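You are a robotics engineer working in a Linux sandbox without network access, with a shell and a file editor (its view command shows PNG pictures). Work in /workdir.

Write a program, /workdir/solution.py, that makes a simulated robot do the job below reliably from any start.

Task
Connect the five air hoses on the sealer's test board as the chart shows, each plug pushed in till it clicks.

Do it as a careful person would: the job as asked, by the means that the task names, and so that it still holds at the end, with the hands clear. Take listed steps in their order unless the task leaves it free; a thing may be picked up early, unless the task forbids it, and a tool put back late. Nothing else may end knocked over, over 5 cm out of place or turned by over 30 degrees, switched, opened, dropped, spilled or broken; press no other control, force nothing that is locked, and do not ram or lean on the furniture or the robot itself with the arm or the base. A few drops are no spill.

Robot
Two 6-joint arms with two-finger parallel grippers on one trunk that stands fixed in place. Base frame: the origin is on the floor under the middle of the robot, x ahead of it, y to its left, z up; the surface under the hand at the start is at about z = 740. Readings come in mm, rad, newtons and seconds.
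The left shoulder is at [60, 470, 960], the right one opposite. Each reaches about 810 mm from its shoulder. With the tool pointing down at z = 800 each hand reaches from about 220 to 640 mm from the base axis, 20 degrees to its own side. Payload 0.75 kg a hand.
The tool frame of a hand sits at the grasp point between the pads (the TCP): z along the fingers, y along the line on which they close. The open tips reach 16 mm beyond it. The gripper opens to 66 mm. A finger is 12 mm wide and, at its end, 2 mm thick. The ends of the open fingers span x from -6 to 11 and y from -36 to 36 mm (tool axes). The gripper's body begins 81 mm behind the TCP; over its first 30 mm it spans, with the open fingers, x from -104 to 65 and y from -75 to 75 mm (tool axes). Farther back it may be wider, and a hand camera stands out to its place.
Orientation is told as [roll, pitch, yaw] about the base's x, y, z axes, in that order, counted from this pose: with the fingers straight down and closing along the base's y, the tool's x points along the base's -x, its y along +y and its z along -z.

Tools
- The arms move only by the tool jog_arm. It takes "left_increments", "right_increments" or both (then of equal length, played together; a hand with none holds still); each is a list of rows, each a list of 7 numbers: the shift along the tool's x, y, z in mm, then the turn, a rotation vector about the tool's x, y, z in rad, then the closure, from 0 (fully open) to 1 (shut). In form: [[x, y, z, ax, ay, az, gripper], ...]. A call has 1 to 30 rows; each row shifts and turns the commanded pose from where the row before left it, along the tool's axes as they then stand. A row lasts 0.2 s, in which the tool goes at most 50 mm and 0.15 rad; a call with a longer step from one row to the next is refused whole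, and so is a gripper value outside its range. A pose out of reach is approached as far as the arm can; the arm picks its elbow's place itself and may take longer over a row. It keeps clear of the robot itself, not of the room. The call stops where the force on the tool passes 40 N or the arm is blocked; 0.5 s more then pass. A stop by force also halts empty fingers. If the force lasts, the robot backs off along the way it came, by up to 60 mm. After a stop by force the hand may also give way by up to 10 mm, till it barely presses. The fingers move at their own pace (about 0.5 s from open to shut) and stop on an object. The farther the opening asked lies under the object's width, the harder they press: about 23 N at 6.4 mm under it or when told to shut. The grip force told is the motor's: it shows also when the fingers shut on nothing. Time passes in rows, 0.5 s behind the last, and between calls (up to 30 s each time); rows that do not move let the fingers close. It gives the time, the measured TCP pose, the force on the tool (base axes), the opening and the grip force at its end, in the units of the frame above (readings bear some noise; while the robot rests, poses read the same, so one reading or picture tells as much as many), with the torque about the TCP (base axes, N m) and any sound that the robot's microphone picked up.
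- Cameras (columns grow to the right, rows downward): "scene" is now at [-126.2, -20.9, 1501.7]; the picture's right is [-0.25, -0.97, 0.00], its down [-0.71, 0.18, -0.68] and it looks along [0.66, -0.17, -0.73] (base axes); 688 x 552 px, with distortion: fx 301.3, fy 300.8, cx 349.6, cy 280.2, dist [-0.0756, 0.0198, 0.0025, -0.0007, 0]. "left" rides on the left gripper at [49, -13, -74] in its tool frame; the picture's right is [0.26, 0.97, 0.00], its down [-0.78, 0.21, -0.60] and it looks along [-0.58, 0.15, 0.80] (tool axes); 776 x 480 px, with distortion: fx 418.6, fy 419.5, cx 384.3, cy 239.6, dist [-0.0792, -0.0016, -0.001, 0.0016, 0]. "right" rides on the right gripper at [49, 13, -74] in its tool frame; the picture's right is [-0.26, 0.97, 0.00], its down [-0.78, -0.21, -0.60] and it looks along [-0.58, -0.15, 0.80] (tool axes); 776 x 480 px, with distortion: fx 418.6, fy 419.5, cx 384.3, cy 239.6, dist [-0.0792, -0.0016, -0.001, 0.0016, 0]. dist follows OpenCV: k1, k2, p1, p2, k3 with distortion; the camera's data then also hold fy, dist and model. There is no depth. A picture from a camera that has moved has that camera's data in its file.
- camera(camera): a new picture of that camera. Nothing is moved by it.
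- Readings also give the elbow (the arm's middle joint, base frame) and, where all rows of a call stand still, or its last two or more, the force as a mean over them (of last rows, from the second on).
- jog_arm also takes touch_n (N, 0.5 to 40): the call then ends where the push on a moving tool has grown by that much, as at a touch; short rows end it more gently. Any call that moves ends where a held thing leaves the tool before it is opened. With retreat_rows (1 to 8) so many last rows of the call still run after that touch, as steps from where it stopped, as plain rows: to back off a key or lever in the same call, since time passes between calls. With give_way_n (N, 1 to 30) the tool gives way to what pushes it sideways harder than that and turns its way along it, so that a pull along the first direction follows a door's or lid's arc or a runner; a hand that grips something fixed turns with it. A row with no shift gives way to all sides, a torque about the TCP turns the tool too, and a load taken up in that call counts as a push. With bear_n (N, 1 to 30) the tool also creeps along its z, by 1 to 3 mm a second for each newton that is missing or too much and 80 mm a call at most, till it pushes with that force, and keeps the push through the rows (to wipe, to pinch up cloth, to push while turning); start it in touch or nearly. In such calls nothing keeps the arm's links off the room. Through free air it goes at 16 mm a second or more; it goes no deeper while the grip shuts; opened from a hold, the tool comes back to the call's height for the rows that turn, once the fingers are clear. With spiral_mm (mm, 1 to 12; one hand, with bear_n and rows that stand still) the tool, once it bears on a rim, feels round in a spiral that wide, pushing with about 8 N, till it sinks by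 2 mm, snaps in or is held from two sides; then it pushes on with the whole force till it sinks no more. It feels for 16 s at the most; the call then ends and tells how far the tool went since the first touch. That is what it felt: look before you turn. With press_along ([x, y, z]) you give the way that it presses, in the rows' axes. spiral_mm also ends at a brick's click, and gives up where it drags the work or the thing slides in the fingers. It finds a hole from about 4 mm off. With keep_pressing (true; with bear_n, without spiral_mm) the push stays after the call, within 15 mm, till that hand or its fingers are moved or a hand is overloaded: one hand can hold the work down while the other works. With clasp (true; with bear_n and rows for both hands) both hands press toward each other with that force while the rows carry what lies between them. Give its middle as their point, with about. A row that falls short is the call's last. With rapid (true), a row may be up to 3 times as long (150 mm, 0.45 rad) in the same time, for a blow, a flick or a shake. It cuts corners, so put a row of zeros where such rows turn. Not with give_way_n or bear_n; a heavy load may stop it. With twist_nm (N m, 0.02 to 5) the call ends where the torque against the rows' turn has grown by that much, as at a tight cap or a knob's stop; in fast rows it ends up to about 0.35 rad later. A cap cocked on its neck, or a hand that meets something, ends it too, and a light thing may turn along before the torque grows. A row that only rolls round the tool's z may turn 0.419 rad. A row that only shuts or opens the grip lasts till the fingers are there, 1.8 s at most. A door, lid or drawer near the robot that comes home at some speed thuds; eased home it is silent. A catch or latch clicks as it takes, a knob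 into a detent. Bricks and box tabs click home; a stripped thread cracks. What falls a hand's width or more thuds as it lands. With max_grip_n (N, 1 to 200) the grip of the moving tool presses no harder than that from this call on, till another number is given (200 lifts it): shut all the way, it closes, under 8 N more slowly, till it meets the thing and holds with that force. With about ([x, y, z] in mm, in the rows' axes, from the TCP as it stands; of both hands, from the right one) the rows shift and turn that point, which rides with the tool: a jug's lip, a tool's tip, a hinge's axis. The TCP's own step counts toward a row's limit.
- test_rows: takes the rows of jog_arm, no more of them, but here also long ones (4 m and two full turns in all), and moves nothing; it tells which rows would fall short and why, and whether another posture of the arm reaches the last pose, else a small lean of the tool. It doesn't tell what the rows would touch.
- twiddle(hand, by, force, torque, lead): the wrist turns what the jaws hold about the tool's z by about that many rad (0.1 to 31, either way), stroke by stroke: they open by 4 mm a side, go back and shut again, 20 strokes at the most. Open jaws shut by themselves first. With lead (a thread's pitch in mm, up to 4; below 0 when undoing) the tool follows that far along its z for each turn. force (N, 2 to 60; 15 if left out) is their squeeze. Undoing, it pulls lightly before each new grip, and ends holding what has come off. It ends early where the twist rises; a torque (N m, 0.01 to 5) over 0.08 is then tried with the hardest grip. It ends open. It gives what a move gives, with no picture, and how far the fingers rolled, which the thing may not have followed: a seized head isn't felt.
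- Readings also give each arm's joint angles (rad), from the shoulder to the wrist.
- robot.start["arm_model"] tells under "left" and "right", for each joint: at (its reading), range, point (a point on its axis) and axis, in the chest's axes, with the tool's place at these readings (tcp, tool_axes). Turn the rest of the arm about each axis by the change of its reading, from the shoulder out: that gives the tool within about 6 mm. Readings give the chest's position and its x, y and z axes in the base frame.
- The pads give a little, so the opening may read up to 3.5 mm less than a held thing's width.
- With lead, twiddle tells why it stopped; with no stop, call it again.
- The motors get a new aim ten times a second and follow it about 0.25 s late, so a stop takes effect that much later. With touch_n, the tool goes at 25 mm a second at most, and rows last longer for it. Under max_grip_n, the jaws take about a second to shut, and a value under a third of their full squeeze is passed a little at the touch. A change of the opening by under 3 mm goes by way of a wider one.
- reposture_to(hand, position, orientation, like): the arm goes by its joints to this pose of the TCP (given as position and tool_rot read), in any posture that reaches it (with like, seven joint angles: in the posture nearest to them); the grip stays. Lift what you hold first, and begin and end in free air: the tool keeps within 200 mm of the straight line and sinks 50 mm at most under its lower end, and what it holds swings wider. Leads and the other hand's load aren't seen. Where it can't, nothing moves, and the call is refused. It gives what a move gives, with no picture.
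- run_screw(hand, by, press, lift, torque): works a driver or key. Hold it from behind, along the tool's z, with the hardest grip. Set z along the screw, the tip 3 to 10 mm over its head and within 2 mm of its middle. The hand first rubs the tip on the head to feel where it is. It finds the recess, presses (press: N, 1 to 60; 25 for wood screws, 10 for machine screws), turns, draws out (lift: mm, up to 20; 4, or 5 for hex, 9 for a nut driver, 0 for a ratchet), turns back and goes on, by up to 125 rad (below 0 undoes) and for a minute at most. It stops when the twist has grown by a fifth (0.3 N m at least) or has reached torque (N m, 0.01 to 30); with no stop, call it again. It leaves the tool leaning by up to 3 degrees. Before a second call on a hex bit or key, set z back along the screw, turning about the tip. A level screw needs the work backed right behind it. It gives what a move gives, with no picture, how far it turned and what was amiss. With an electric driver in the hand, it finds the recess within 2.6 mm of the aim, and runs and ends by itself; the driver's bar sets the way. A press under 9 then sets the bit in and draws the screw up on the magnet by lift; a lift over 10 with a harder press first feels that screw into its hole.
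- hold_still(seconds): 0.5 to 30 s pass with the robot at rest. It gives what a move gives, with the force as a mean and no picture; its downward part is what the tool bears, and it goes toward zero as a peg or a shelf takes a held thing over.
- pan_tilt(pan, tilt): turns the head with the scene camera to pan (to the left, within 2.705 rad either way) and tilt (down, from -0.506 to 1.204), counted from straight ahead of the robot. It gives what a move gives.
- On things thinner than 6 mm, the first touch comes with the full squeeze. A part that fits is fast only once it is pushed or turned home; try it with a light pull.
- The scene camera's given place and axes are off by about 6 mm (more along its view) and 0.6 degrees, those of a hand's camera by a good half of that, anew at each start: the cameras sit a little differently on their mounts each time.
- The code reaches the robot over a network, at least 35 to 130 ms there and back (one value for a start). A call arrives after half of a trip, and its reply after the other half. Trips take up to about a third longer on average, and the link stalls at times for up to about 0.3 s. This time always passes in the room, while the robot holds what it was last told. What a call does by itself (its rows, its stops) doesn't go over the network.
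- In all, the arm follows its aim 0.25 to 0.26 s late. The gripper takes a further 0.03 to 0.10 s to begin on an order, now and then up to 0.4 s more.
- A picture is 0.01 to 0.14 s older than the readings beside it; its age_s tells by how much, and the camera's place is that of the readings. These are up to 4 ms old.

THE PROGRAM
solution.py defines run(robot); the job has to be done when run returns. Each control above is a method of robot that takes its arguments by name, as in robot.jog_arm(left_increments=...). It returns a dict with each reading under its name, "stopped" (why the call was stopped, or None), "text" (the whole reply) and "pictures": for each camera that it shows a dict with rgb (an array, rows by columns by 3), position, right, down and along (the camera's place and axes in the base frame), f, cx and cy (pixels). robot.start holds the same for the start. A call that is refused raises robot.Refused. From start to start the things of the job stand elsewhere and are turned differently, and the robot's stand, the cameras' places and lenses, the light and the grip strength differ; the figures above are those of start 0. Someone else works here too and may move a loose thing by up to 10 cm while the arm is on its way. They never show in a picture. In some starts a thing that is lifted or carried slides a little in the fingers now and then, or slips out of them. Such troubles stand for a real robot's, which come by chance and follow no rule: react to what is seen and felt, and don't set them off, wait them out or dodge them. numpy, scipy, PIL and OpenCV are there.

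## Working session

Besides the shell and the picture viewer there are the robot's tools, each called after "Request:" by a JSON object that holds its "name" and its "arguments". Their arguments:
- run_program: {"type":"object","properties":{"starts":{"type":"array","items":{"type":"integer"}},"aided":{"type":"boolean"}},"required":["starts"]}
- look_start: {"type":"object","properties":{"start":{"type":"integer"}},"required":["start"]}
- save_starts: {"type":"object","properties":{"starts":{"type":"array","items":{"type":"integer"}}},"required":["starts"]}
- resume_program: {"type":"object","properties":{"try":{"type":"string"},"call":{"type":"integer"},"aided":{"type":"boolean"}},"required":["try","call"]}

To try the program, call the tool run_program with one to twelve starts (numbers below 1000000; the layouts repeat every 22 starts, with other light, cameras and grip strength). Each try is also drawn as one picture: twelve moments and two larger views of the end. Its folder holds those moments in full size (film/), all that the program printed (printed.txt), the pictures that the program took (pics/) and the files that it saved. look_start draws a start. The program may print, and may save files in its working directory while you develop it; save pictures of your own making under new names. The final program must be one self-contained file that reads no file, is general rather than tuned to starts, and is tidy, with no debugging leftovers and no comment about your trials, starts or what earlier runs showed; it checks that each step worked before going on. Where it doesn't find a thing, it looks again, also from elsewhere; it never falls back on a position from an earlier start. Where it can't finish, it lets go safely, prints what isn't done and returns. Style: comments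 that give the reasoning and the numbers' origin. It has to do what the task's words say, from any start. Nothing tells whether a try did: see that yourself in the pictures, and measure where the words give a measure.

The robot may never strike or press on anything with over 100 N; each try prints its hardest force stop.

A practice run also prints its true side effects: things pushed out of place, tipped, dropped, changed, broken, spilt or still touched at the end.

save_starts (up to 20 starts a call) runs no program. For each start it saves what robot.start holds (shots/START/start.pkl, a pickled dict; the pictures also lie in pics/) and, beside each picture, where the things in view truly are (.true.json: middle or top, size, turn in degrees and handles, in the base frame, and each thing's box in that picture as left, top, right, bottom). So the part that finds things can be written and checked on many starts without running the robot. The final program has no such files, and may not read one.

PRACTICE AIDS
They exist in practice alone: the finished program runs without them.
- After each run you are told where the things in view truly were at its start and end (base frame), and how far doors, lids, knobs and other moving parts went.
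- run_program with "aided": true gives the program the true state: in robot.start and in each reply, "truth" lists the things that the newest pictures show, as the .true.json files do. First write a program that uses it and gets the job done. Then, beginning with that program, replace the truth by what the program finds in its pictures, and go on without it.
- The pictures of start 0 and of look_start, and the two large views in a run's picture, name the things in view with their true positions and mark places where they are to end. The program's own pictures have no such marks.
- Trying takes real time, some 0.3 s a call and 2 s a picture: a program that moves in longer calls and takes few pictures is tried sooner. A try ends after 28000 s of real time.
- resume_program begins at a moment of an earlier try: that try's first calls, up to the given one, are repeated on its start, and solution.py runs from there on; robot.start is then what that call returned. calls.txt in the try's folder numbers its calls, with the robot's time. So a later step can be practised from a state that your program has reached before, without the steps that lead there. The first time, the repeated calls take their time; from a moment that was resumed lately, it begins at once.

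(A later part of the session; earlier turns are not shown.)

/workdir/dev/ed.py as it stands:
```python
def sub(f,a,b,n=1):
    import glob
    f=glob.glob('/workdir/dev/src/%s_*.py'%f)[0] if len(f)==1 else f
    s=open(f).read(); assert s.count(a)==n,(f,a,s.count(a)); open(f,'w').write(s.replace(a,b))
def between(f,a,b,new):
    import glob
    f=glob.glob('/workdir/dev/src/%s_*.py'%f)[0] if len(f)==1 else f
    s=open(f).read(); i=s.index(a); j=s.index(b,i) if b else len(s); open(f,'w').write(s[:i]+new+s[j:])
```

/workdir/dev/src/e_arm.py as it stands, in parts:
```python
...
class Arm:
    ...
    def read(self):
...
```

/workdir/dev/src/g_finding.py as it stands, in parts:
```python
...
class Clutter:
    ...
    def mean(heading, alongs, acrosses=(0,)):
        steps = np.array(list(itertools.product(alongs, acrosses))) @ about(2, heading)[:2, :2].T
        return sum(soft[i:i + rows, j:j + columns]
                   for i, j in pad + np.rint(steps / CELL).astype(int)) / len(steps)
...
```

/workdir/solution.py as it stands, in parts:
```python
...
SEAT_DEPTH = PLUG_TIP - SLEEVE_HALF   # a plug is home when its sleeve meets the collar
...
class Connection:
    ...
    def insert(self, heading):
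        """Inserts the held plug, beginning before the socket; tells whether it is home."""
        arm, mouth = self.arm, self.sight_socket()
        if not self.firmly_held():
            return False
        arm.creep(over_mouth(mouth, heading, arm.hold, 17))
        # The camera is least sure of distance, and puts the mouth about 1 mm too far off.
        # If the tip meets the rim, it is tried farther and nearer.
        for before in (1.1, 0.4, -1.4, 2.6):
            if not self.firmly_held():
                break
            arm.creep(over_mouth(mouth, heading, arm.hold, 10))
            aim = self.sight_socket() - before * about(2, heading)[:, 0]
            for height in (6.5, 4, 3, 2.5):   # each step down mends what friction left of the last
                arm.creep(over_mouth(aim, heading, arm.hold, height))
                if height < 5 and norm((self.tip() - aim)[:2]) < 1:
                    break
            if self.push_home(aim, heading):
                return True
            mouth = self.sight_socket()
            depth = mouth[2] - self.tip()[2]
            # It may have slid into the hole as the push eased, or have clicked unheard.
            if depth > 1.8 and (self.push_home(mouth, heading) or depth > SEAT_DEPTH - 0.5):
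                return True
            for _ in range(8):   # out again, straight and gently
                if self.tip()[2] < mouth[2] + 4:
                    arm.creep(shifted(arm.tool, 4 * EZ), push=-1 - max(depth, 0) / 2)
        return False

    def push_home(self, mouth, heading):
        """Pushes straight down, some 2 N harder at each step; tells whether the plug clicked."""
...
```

```bash
cd /workdir; sed -n 221,297p runs/020_start91/log.txt | grep -v 'firm\|travel' | cut -c1-120; python dev/bias.py 020 | tail -15; cat dev/mont.py
```

```text
== green gate OPEN 342.8
  d060 search [ 272. -281.] [(([ 298., -258.,  747.]), ([-0.8, -0.6, -0. ]), (0.7))]
 pick right green [ 297.6 -257.8  747.5] [-0.8 -0.6 -0. ] slant 57.0 lean 0.0 along -2 24.0 cost 1.2
   d061 plug 0.71 True [ 297.4 -257.2  748.9] [-47.9 -31.4  -0.2]
   d062 close 0.68 True [ 297.2 -257.4  748.6] [-47.9 -31.4   0.5]
   down  [ 5.9  2.1 13.9] [ 5.3  0.  12.6] [0.0, 0.2, 2.8]
   shut 12.8 30.2 [-0.1, -0.9, 2.9]
   d063 held 0.66 True w 12.8 [ 5.3  0.2 12.6] 56.64
 carry gate OPEN 0.0 1.04
   d064 board 0.69 91 [0.  0.1 0.1] [-0.   0.2  0.3]
   d064 held 0.59 True w 12.8 [ 5.1  0.2 12.9] 57.68
   d065 board 0.6 80 [0.1 0.1 0. ] [-0.   0.3 -0. ]
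   d065 held 0.6 True w 12.8 [ 5.1  0.2 12.9] 58.03
   try -1.1 0
    over [2.8 0.2 8.3]
    over [ 2.5 -0.   5.7]
    over [ 2.2 -0.1  4.4]
    over [ 2.1 -0.3  2.9]
    push [ 1.1 -1.1 -0.5] 0.33 12.8 
    push [ 1.2 -1.1 -0.7] 2.2 12.8 
    push [ 1.6 -0.9 -0.8] 4.09 12.8 
    push [ 1.9 -0.7 -0.8] 6.05 12.8 
   d066 board 0.51 77 [ 0.4  0.  -0.1] [0.1 0.4 0.6]
   d066 held 0.6 True w 12.8 [ 5.   0.1 12.9] 58.0
   MISS depth 0.04
   d067 board 0.57 83 [ 0.1  0.1 -0. ] [-0.2  0.1 -0. ]
   d067 held 0.6 True w 12.8 [ 5.1  0.1 13. ] 58.4
   try -0.4 0
    over [ 2.5 -1.   7.3]
    over [ 0.9 -2.8  2.6]
    over [ 0.5 -3.2  2.1]
    over [ 1.4 -2.1  2.9]
    push [ 1.1 -1.2 -0.1] 0.54 12.8 
    push [ 1.6 -1.  -0.3] 2.36 12.8 
    push [ 1.7 -1.  -0.3] 4.29 12.8 
    push [ 1.8 -0.9 -0.5] 6.13 12.8 
   d068 board 0.51 77 [ 0.4  0.1 -0.1] [-0.1  0.6  0.5]
   d068 held 0.6 True w 12.8 [ 5.   0.1 12.9] 57.7
   MISS depth 0.28
   d069 board 0.57 81 [ 0.2  0.1 -0. ] [-0.2  0.2 -0. ]
   d069 held 0.59 True w 12.8 [ 5.   0.1 12.9] 57.92
   try 1.4 0
    over [-0.6 -0.3  5.8]
    over [-0.2 -0.1  2.6]
    push [ 0.8  0.5 -0. ] 0.7 12.8 
    push [ 0.9  0.4 -0.2] 2.53 12.8 
    push [ 1.3  0.5 -0.4] 4.39 12.8 
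    push [ 1.4  0.5 -0.4] 6.33 12.8 
   d070 board 0.5 76 [ 0.4  0.  -0.1] [0.  0.4 0.4]
   d070 held 0.61 True w 12.8 [ 5.   0.1 12.9] 57.85
   MISS depth 0.03
   d071 board 0.64 76 [0.1 0.1 0. ] [0.  0.2 0.1]
   d071 held 0.6 True w 12.8 [ 5.   0.1 12.9] 57.75
   try -2.6 0
    over [3.8 0.4 9.9]
    over [2.4 0.5 6.2]
    over [0.8 0.1 2.5]
    push [-0.3 -0.1 -0. ] 0.76 12.8 
    push [ 0.6  0.1 -2. ] 1.77 12.8 
    push [ 0.6  0.2 -3.3] 3.11 12.6 
    push [ 0.4  0.2 -5.8] 3.88 12.6 
    push [ 0.7 -0.1 -6.6] 5.44 12.6 
    push [ 0.5  0.1 -7.6] 6.92 12.6 
    push [ 0.7  0.1 -8.4] 8.47 12.6 
    push [  0.9  -0.1 -12. ] 8.72 12.6 snap
    stop [  0.9  -0.1 -12.1]
    pull -0.03
IN gate OPEN d072
P 12 [ -1.4   0.2  58.7 194.6   0.8] [ 0.4  0.1  5.  33.2  2.8]
OUT 12 [ -1.1   0.   57.5 185.4  58.3] [ 0.4  0.3  2.3 45.5  9. ]
A 12 [ -1.4   0.1  58.4 213.4  -0.8] [ 0.5  0.2  2.7 18.8  2.8]
UP 12 [-1.1  0.2 60.  79.2  0. ] [ 0.4  0.3  2.8 15.4  0. ]
D 12 [ -1.2   0.3  59.8 188.4   0. ] [ 0.4  0.2  2.9 24.5  0. ]
OPEN 12 [-1.2  0.1 59.3 67.8  3.3] [ 0.4  0.2  2.7 11.4  4.7]
B 12 [ -1.5   0.2  60.8 151.    0.8] [ 0.4  0.2  2.4 21.6  2.8]
DOWN 12 [-1.  -0.2 65.4 36.9  0. ] [ 0.5  0.6  4.7 11.7  0. ]
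C 12 [ -1.    0.2  62.7 136.6  -0.8] [ 0.6  0.2  5.4 27.   2.8]
SHUT 12 [-1.2  0.2 61.8 38.7  1.7] [ 0.5  0.2  4.1 11.5  3.7]
30 61 84 [ -1.3   0.2  58.1 151.3   8.2] [ 0.5  0.3  1.7 63.8 19.9]
61 69 30 [-1.2  0.  64.7 78.4  2.3] [ 0.4  0.3  1.6 51.6 10.9]
69 80 6 [-0.5 -0.1 72.4 74.   0. ] [ 0.6  0.3  1.6 43.1  0. ]
miss; t88 C s72 [-0.3 -0.5]; t89 C s76 [ 0.  -0.1]; t91 OPEN s58 [ 0.8 -0.7]; t91 OPEN s57 [ 1.4 -0.9]; t91 OPEN s57 [2.8 0.5]; t99 DOWN s74 [-0.8 -0.5]
#!/usr/bin/env python
import sys,cv2,numpy as np,glob,os
# mont.py out cols scale files...
out,cols,sc=sys.argv[1],int(sys.argv[2]),float(sys.argv[3])
ims=[]
for f in sys.argv[4:]:
    im=cv2.imread(f); h,w=im.shape[:2]
    k=min(776/w,480/h)*sc
    im=cv2.resize(im,None,fx=k,fy=k,interpolation=cv2.INTER_AREA if k<1 else cv2.INTER_CUBIC)
    c=np.zeros((int(480*sc)+1,int(776*sc)+1,3),np.uint8); c[:im.shape[0],:im.shape[1]]=im
    cv2.putText(c,os.path.basename(f)[:-4],(4,c.shape[0]-6),0,0.5,(0,255,255),1); ims.append(c)
while len(ims)%cols: ims.append(ims[0]*0)
cv2.imwrite(out,np.vstack([np.hstack(ims[i:i+cols]) for i in range(0,len(ims),cols)]))
```

```bash
cd /workdir; python - <<'E'
import glob,cv2,numpy as np
fs=sorted(glob.glob('runs/021_start940305/pics/*.png'))[20:]
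ims=[]
for f in fs:
    im=cv2.resize(cv2.imread(f),(194,120),interpolation=cv2.INTER_AREA); cv2.putText(im,f.split('/')[-1][:5],(2,12),0,0.45,(0,255,255),1); ims.append(im)
while len(ims)%10: ims.append(0*ims[0])
cv2.imwrite('tmp/m940305.png',np.vstack([np.hstack(ims[i:i+10]) for i in range(0,len(ims),10)]))
E
```

```text
(no output)
```

View /workdir/tmp/m940305.png

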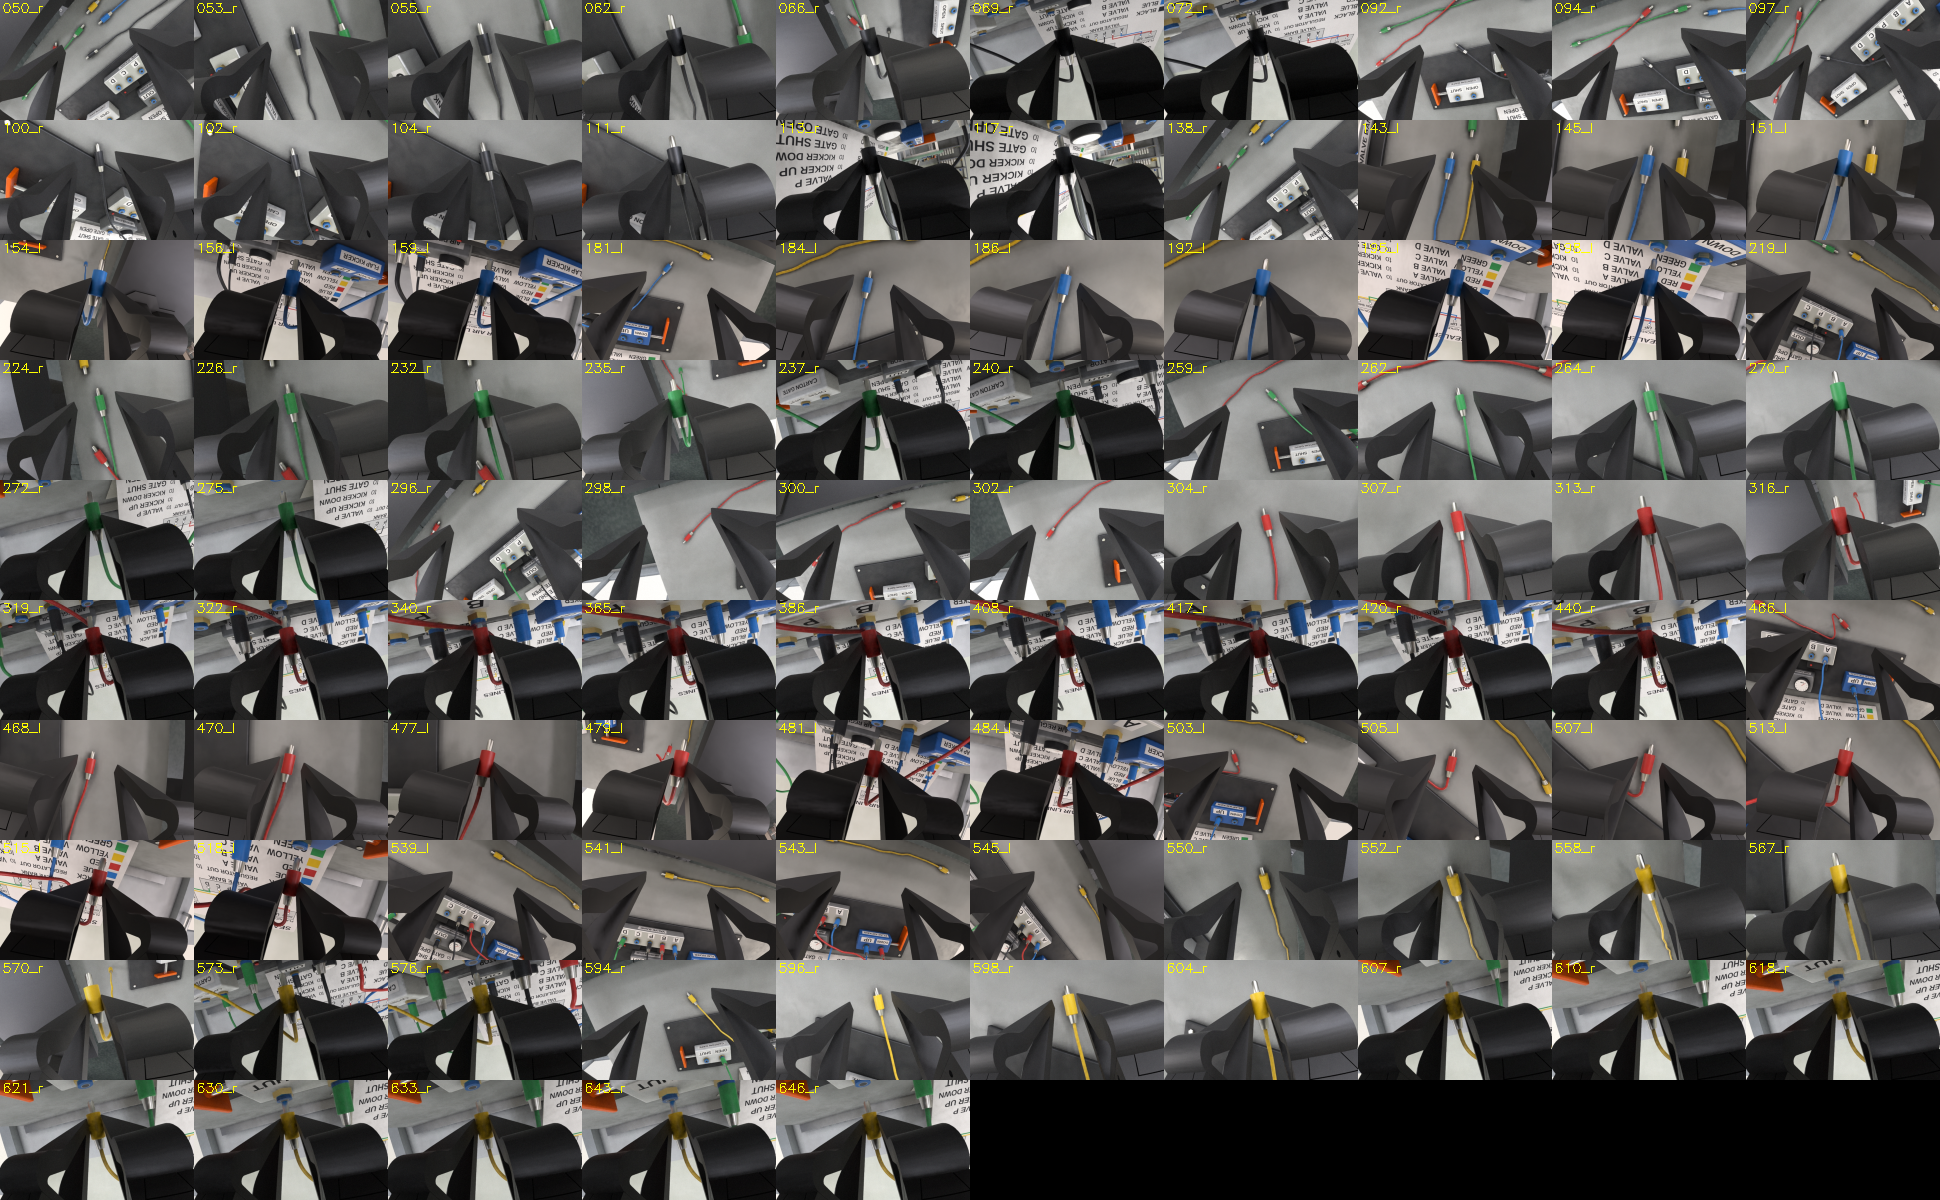

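```bash
cd /workdir; P=runs/021_start940305/pics; python dev/mont.py tmp/m2.png 3 0.8 $P/316_right.png $P/319_right.png $P/322_right.png $P/340_right.png $P/386_right.png $P/440_right.png $P/466_left.png $P/618_right.png $P/630_right.png; grep -A1 'carry gate' runs/020_start91/log.txt; grep -h -A1 'carry gate' runs/020_start9[0245]/log.txt | grep travel
```

```text
 carry gate OPEN 0.0 1.04
  travel right 20 [ 51.  31. 107.  86. -41. -54.] lag [  6.   6.  -5.   4. -10.  -4.]
--
 carry gate SHUT 0.0 0.79
  travel right 20 [ 47.  29. 118.  67. -44. -36.] lag [  6.   6.  -4.   1. -10.  -4.]
  travel right 16 [ 34.  28. 115.  65. -31. -40.] lag [  6.   9.  -5.   5. -14.   2.]
  travel right 19 [ 27.  26. 120.  53. -28. -33.] lag [ 3. 12. -7.  3. -7. -1.]
  travel right 18 [ 28.  26. 119.  42. -26. -28.] lag [ 4.  6. -7.  9. -8. -8.]
  travel right 19 [ 27.  27. 124.  44. -40. -23.] lag [  2.   9.  -1.   3. -12.   2.]
  travel right 18 [ 50.  32. 109.  83. -42. -48.] lag [ 1.  5.  1. -8. -7.  8.]
  travel right 20 [ 45.  28. 118.  73. -40. -40.] lag [ 3.  8.  0. -1. -7.  3.]
  travel right 20 [ 55.  36.  98. -85.  41. 120.] lag [ -3.   2.  -1. -14.  -4.  16.]
  travel right 20 [ 53.  32. 110.  79. -48. -44.] lag [  3.   7.  -7.   8. -13.  -4.]
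```

View /workdir/tmp/m2.png

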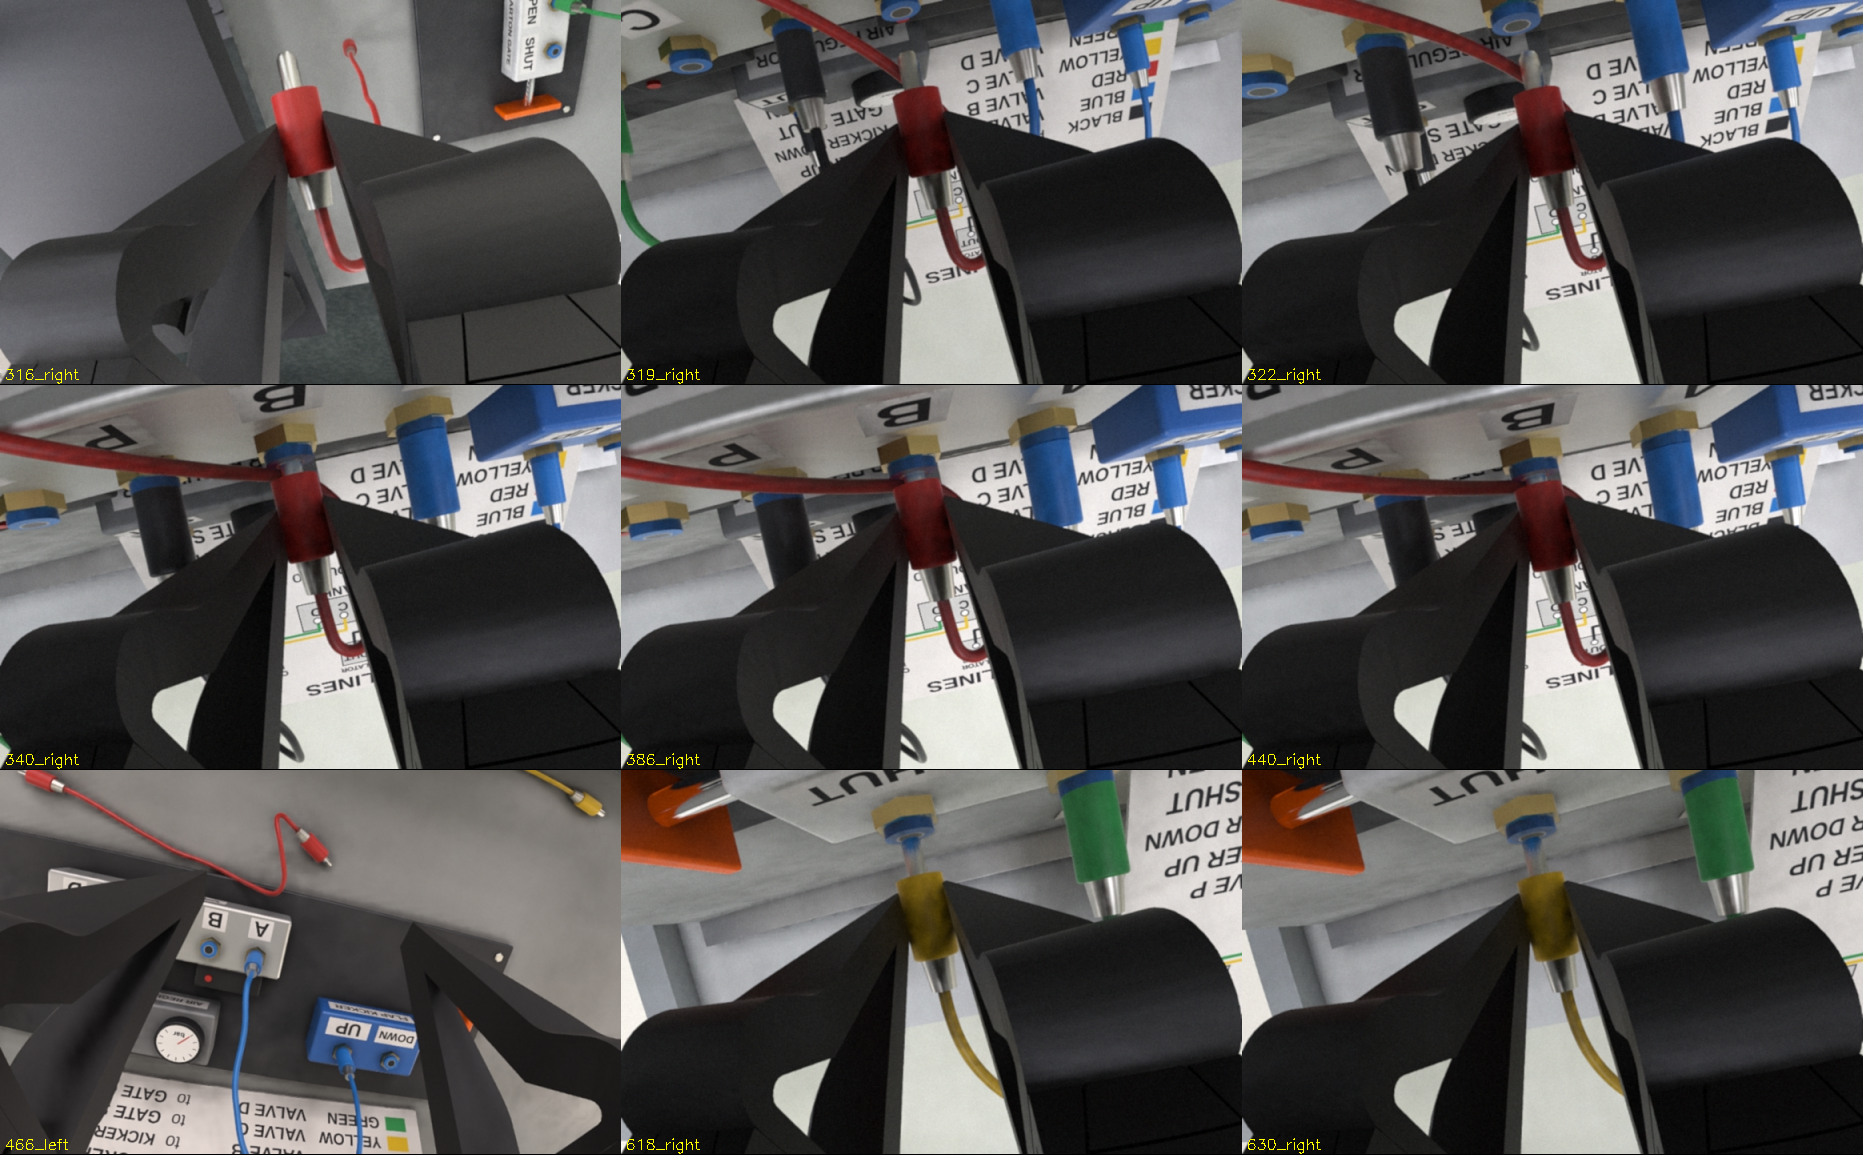

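```bash
cd /workdir; cat > dev/overs.py <<'E'
import re,glob,sys,numpy as np,collections
np.set_printoptions(precision=1,suppress=True)
R=collections.defaultdict(list); bad=[]
for f in sorted(glob.glob('runs/%s_*/log.txt'%sys.argv[1])):
    for s in open(f).read().split('\n== ')[1:]:
        name=s.split()[2]
        for k,t in enumerate(s.split('   try ')[1:]):
            o=np.array([m.split() for m in re.findall(r'over \[(.*?)\]',t)],float)
            p=np.array([m.split() for m in re.findall(r'push \[(.*?)\]',t)],float)
            if not len(p): continue
            i=np.argmax(p[:,2]<0.5); miss='MISS' in t
            R[name].append([len(o),np.hypot(*o[0,:2]),np.hypot(*o[-1,:2]),np.hypot(*p[i,:2]),p[i,0],p[i,1],100*miss])
            if np.hypot(*o[-1,:2])>1.2 or miss or np.hypot(*p[i,:2])>1.4: bad.append((f.split('/')[1],name,k,'MISS'*miss,o[-1],p[i]))
for k,v in R.items(): print(k,len(v),np.mean(v,0),np.max(v,0)[:4])
for b in bad: print(*b)
E
python dev/overs.py '0[12][70]'
```

```text
P 24 [ 2.4  1.1  0.7  1.1 -0.7 -0.4  0. ] [4.  2.1 1.4 2.2]
OUT 24 [ 2.5  1.5  0.7  1.  -0.3 -0.5  0. ] [4.  3.2 2.1 2. ]
A 24 [ 2.8  1.3  0.8  1.  -0.6  0.5  0. ] [4.  3.5 2.5 2.1]
UP 24 [ 2.7  1.6  0.7  1.  -0.5  0.6  0. ] [4.  2.5 1.9 2.6]
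D 24 [ 2.5  1.2  0.6  0.8 -0.5 -0.2  0. ] [4.  2.5 1.1 1.5]
OPEN 27 [ 2.9  1.4  0.8  1.  -0.4 -0.5 11.1] [4.  3.8 2.9 3. ]
B 29 [ 2.8  1.4  0.7  0.8 -0.4 -0.3 17.2] [4.  3.5 2.1 1.9]
DOWN 30 [ 2.7  1.2  0.8  1.1 -0.6  0.4 20. ] [4.  2.9 2.9 2.1]
C 25 [ 2.5  1.3  0.6  0.8 -0.4 -0.4  8. ] [4.  3.  1.4 1.7]
SHUT 28 [ 2.7  1.4  0.8  1.  -0.8 -0.2 14.3] [4.  3.4 2.1 2.5]
017_start56 P 0  [-0.3  0.8  4.3] [-1.7 -0.9 -1.4]
017_start56 A 0  [0.8 0.5 3.2] [-1.2  1.5 -0.7]
017_start56 UP 0  [ 0.2 -0.7  2.3] [-1.5  1.2 -1.1]
017_start57 OUT 0  [0.3 0.5 4.1] [-1.4  0.5 -0. ]
017_start57 C 0  [1.3 0.5 3.9] [-0.2 -0.1 -0.4]
017_start58 A 0  [ 0.1 -1.   4.8] [-1.4  0.7 -1. ]
017_start58 C 0  [0.3 0.6 3. ] [-1.1 -1.3  0.1]
017_start59 P 0  [0.2 0.5 4.8] [ 1.4 -1.3  0.2]
017_start59 B 0 MISS [-0.7 -0.3  2.4] [-0.7 -0.2 -0.1]
017_start59 B 1 MISS [0.6 0.  3.4] [-0.1 -0.9 -0.4]
017_start59 DOWN 0 MISS [-0.2  1.4  1.4] [ 0.2  1.8 -0.8]
017_start59 DOWN 1 MISS [0.9 0.3 5.3] [-0.3  1.7 -0.6]
017_start59 DOWN 2 MISS [-0.7 -0.2  2.9] [-1.   1.9 -0.8]
017_start59 DOWN 3 MISS [-0.8  1.9  1.4] [-0.5  1.8 -0.6]
017_start59 SHUT 0  [0.2 0.4 5.2] [-1.5  0.1 -2.4]
017_start60 OPEN 0  [-0.1  0.8  4.8] [-1.9 -2.3 -0.2]
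017_start60 B 0 MISS [-0.2 -1.   1.3] [ 0.6 -1.2 -0.6]
017_start60 B 1 MISS [ 0.3 -0.6  3.2] [ 0.1 -1.1 -0.3]
017_start60 B 2 MISS [0.4 0.  2.6] [ 0.4 -0.2  0.2]
017_start61 A 0  [-0.2  1.3  1.3] [-0.9 -0.4 -1.2]
017_start61 D 0  [-0.7  0.4  4.8] [-0.3 -1.5 -0.5]
017_start61 OPEN 0  [0.5 0.5 3.9] [-0.9 -1.2 -0.5]
017_start61 DOWN 0 MISS [-0.5  0.6  3.2] [ 0.2 -1.  -1.1]
017_start61 DOWN 1  [ 0.5 -0.8  3.9] [-1.9  0.1 -3.3]
017_start62 OUT 0  [ 0.4 -0.7  2.9] [-0.7 -1.3 -1.1]
017_start62 A 0  [-0.6 -0.1  4.5] [-1.9  0.8 -1.2]
017_start62 OPEN 0  [ 0.  -0.1  3.4] [-1.4  0.1 -1.9]
017_start62 SHUT 0  [1.2 0.6 3.6] [-0.4  0.1 -2.6]
017_start63 P 0  [-0.8 -1.1  2.1] [-0.8 -1.2 -0.8]
017_start63 OPEN 0  [1.7 2.3 4.6] [-0.8  0.  -1.7]
017_start63 DOWN 0  [-0.6 -0.8  2. ] [-0.2 -1.6 -0.1]
017_start64 DOWN 0  [ 2.5 -1.4  6.2] [-1.1  0.6 -0.3]
017_start65 DOWN 0  [-0.1  0.6  1.8] [-0.5  1.6 -1. ]
017_start72 OUT 0  [1.9 0.8 4.4] [-0.9 -0.6 -1.5]
017_start72 A 0  [0.6 1.1 1.6] [-0.1  0.8 -0.8]
017_start72 UP 0  [0.1 0.5 3.5] [-1.3  1.  -0.5]
017_start72 B 0  [0.4 0.5 0.5] [-0.6 -1.8 -0.4]
017_start74 UP 0  [ 0.1 -0.7  5.1] [-0.8  2.5  0.2]
017_start74 B 0  [-0.6  0.2  2.1] [-1.3 -1.1 -0.9]
017_start74 SHUT 0 MISS [-0.1 -0.3  1.3] [-0.4  0.3 -1.3]
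017_start74 SHUT 1 MISS [-0.4  0.   4.2] [-1.5  0.1 -1.3]
017_start74 SHUT 2 MISS [-2.  -0.7  0.6] [-2.5  0.2 -3.6]
017_start74 SHUT 3 MISS [-0.9 -0.7  2.3] [-0.6 -1.5 -0.3]
020_start102 P 0  [0.1 0.3 3. ] [-1.4 -0.4 -1.5]
020_start102 UP 0  [-0.3  1.9  2.3] [ 0.1  1.2 -0.1]
020_start102 OPEN 0  [-1.5  0.  -0.7] [ 0.  -0.1 -1.3]
020_start102 B 0  [-1.2  0.2  0. ] [-0.7  0.2 -2.7]
020_start102 DOWN 0  [ 0.4 -0.8  3.4] [-1.2  0.8 -1.7]
020_start102 C 0  [0.8 0.7 2.5] [0.8 1.2 0.2]
020_start102 SHUT 0  [ 1.7 -0.2  2.3] [ 0.2 -0.1 -2.6]
020_start88 P 0  [ 0.7 -0.1  3.6] [-1.2 -1.9  0.1]
020_start88 A 0  [-0.2 -0.9  4.3] [ 0.1  1.5 -0.7]
020_start88 C 0 MISS [-0.2  0.2  3.5] [-0.  -1.2 -0.5]
020_start88 SHUT 0  [-1.4 -0.8  2. ] [-0.8 -0.6 -0.9]
020_start89 DOWN 0  [-0.7 -0.8  0.4] [-0.3 -1.4 -0.3]
020_start89 C 0 MISS [-0.4  0.   3.4] [-1. -1. -0.]
020_start90 OUT 0  [-0.8 -0.6  1.3] [ 1.6 -0.1 -0.7]
020_start90 A 0  [-1.   2.3  2.7] [ 0.3 -0.1 -2.4]
020_start90 OPEN 0  [ 0.4 -0.1  3.7] [-1.1 -2.  -0.5]
020_start91 OUT 0  [-0.1 -0.3  3.7] [-1.9 -0.7 -0.3]
020_start91 UP 0  [0.2 0.5 2.3] [-0.8  1.4 -0.9]
020_start91 OPEN 0 MISS [ 2.1 -0.3  2.9] [ 1.1 -1.1 -0.5]
020_start91 OPEN 1 MISS [ 1.4 -2.1  2.9] [ 1.1 -1.2 -0.1]
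020_start91 OPEN 2 MISS [-0.2 -0.1  2.6] [ 0.8  0.5 -0. ]
020_start91 DOWN 0  [ 1.3 -0.1  3.3] [-0.6  0.2 -1.1]
020_start92 A 0  [1.6 0.9 5.8] [-0.5  0.2 -1.4]
020_start92 UP 0  [0.1 0.1 4.1] [ 0.3  1.8 -0.3]
020_start93 A 0  [0.2 0.  5. ] [-1.3  1.  -0.6]
020_start94 P 0  [-0.5  1.2  3.3] [-0.9 -0.1  0.3]
020_start94 OPEN 0  [-0.4 -0.3  3.5] [-0.7 -2.  -0.5]
020_start95 UP 0  [0.2 0.5 3.5] [ 0.3  1.5 -0.8]
020_start95 OPEN 0  [-0.3  0.   2.4] [-0.2 -1.6 -0.8]
020_start95 DOWN 0  [-0.3 -0.6  4.1] [-1.5  0.2 -0.3]
020_start95 SHUT 0  [-1.4 -1.2  0.9] [-1.1 -0.2 -1.7]
020_start97 UP 0  [ 0.3 -0.2  2.3] [-1.   1.  -1.4]
020_start97 B 0  [-1.   1.9  0.2] [-0.4 -0.5 -1.9]
020_start98 OPEN 0  [ 0.5 -0.8  3.7] [-1.5  0.3 -0.6]
020_start99 B 0  [-1.  -0.1  4. ] [-0.9 -1.4 -0.9]
020_start99 DOWN 0 MISS [ 0.2 -0.2  5. ] [-0.8  1.2 -0.1]
```

```bash
cd /workdir; python - <<'E'
import sys; sys.path.insert(0,'dev')
from ed import *
sub('i','''push=-1 - max(depth, 0) / 2)
''','''push=-1 - max(depth, 0) / 2)
            if depth > SEAT_DEPTH / 2:   # the aim was right, so something is in the way, such as the hose
                break
''')
E
python dev/final.py; sed -n '/    def insert/,/    def push_home/p' solution.py; md5sum solution.py; cp solution.py tmp/final_v2.py
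```

```text
unused: ['_', '__init__']
2001 lines; longest 107 ; over 105: 6
    def insert(self, heading):
        """Inserts the held plug, beginning before the socket; tells whether it is home."""
        arm, mouth = self.arm, self.sight_socket()
        if not self.firmly_held():
            return False
        arm.creep(over_mouth(mouth, heading, arm.hold, 17))
        # The camera is least sure of distance, and puts the mouth about 1 mm too far off.
        # If the tip meets the rim, it is tried farther and nearer.
        for before in (1.1, 0.4, -1.4, 2.6):
            if not self.firmly_held():
                break
            arm.creep(over_mouth(mouth, heading, arm.hold, 10))
            aim = self.sight_socket() - before * about(2, heading)[:, 0]
            for height in (6.5, 4, 3, 2.5):   # each step down mends what friction left of the last
                arm.creep(over_mouth(aim, heading, arm.hold, height))
                if height < 5 and norm((self.tip() - aim)[:2]) < 1:
                    break
            if self.push_home(aim, heading):
                return True
            mouth = self.sight_socket()
            depth = mouth[2] - self.tip()[2]
            # It may have slid into the hole as the push eased, or have clicked unheard.
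            if depth > 1.8 and (self.push_home(mouth, heading) or depth > SEAT_DEPTH - 0.5):
                return True
            for _ in range(8):   # out again, straight and gently
                if self.tip()[2] < mouth[2] + 4:
                    arm.creep(shifted(arm.tool, 4 * EZ), push=-1 - max(depth, 0) / 2)
            if depth > SEAT_DEPTH / 2:   # the aim was right, so something is in the way, such as the hose
                break
        return False

    def push_home(self, mouth, heading):
13477caa3441d7f31eda2a6d6e8ed136  solution.py
```

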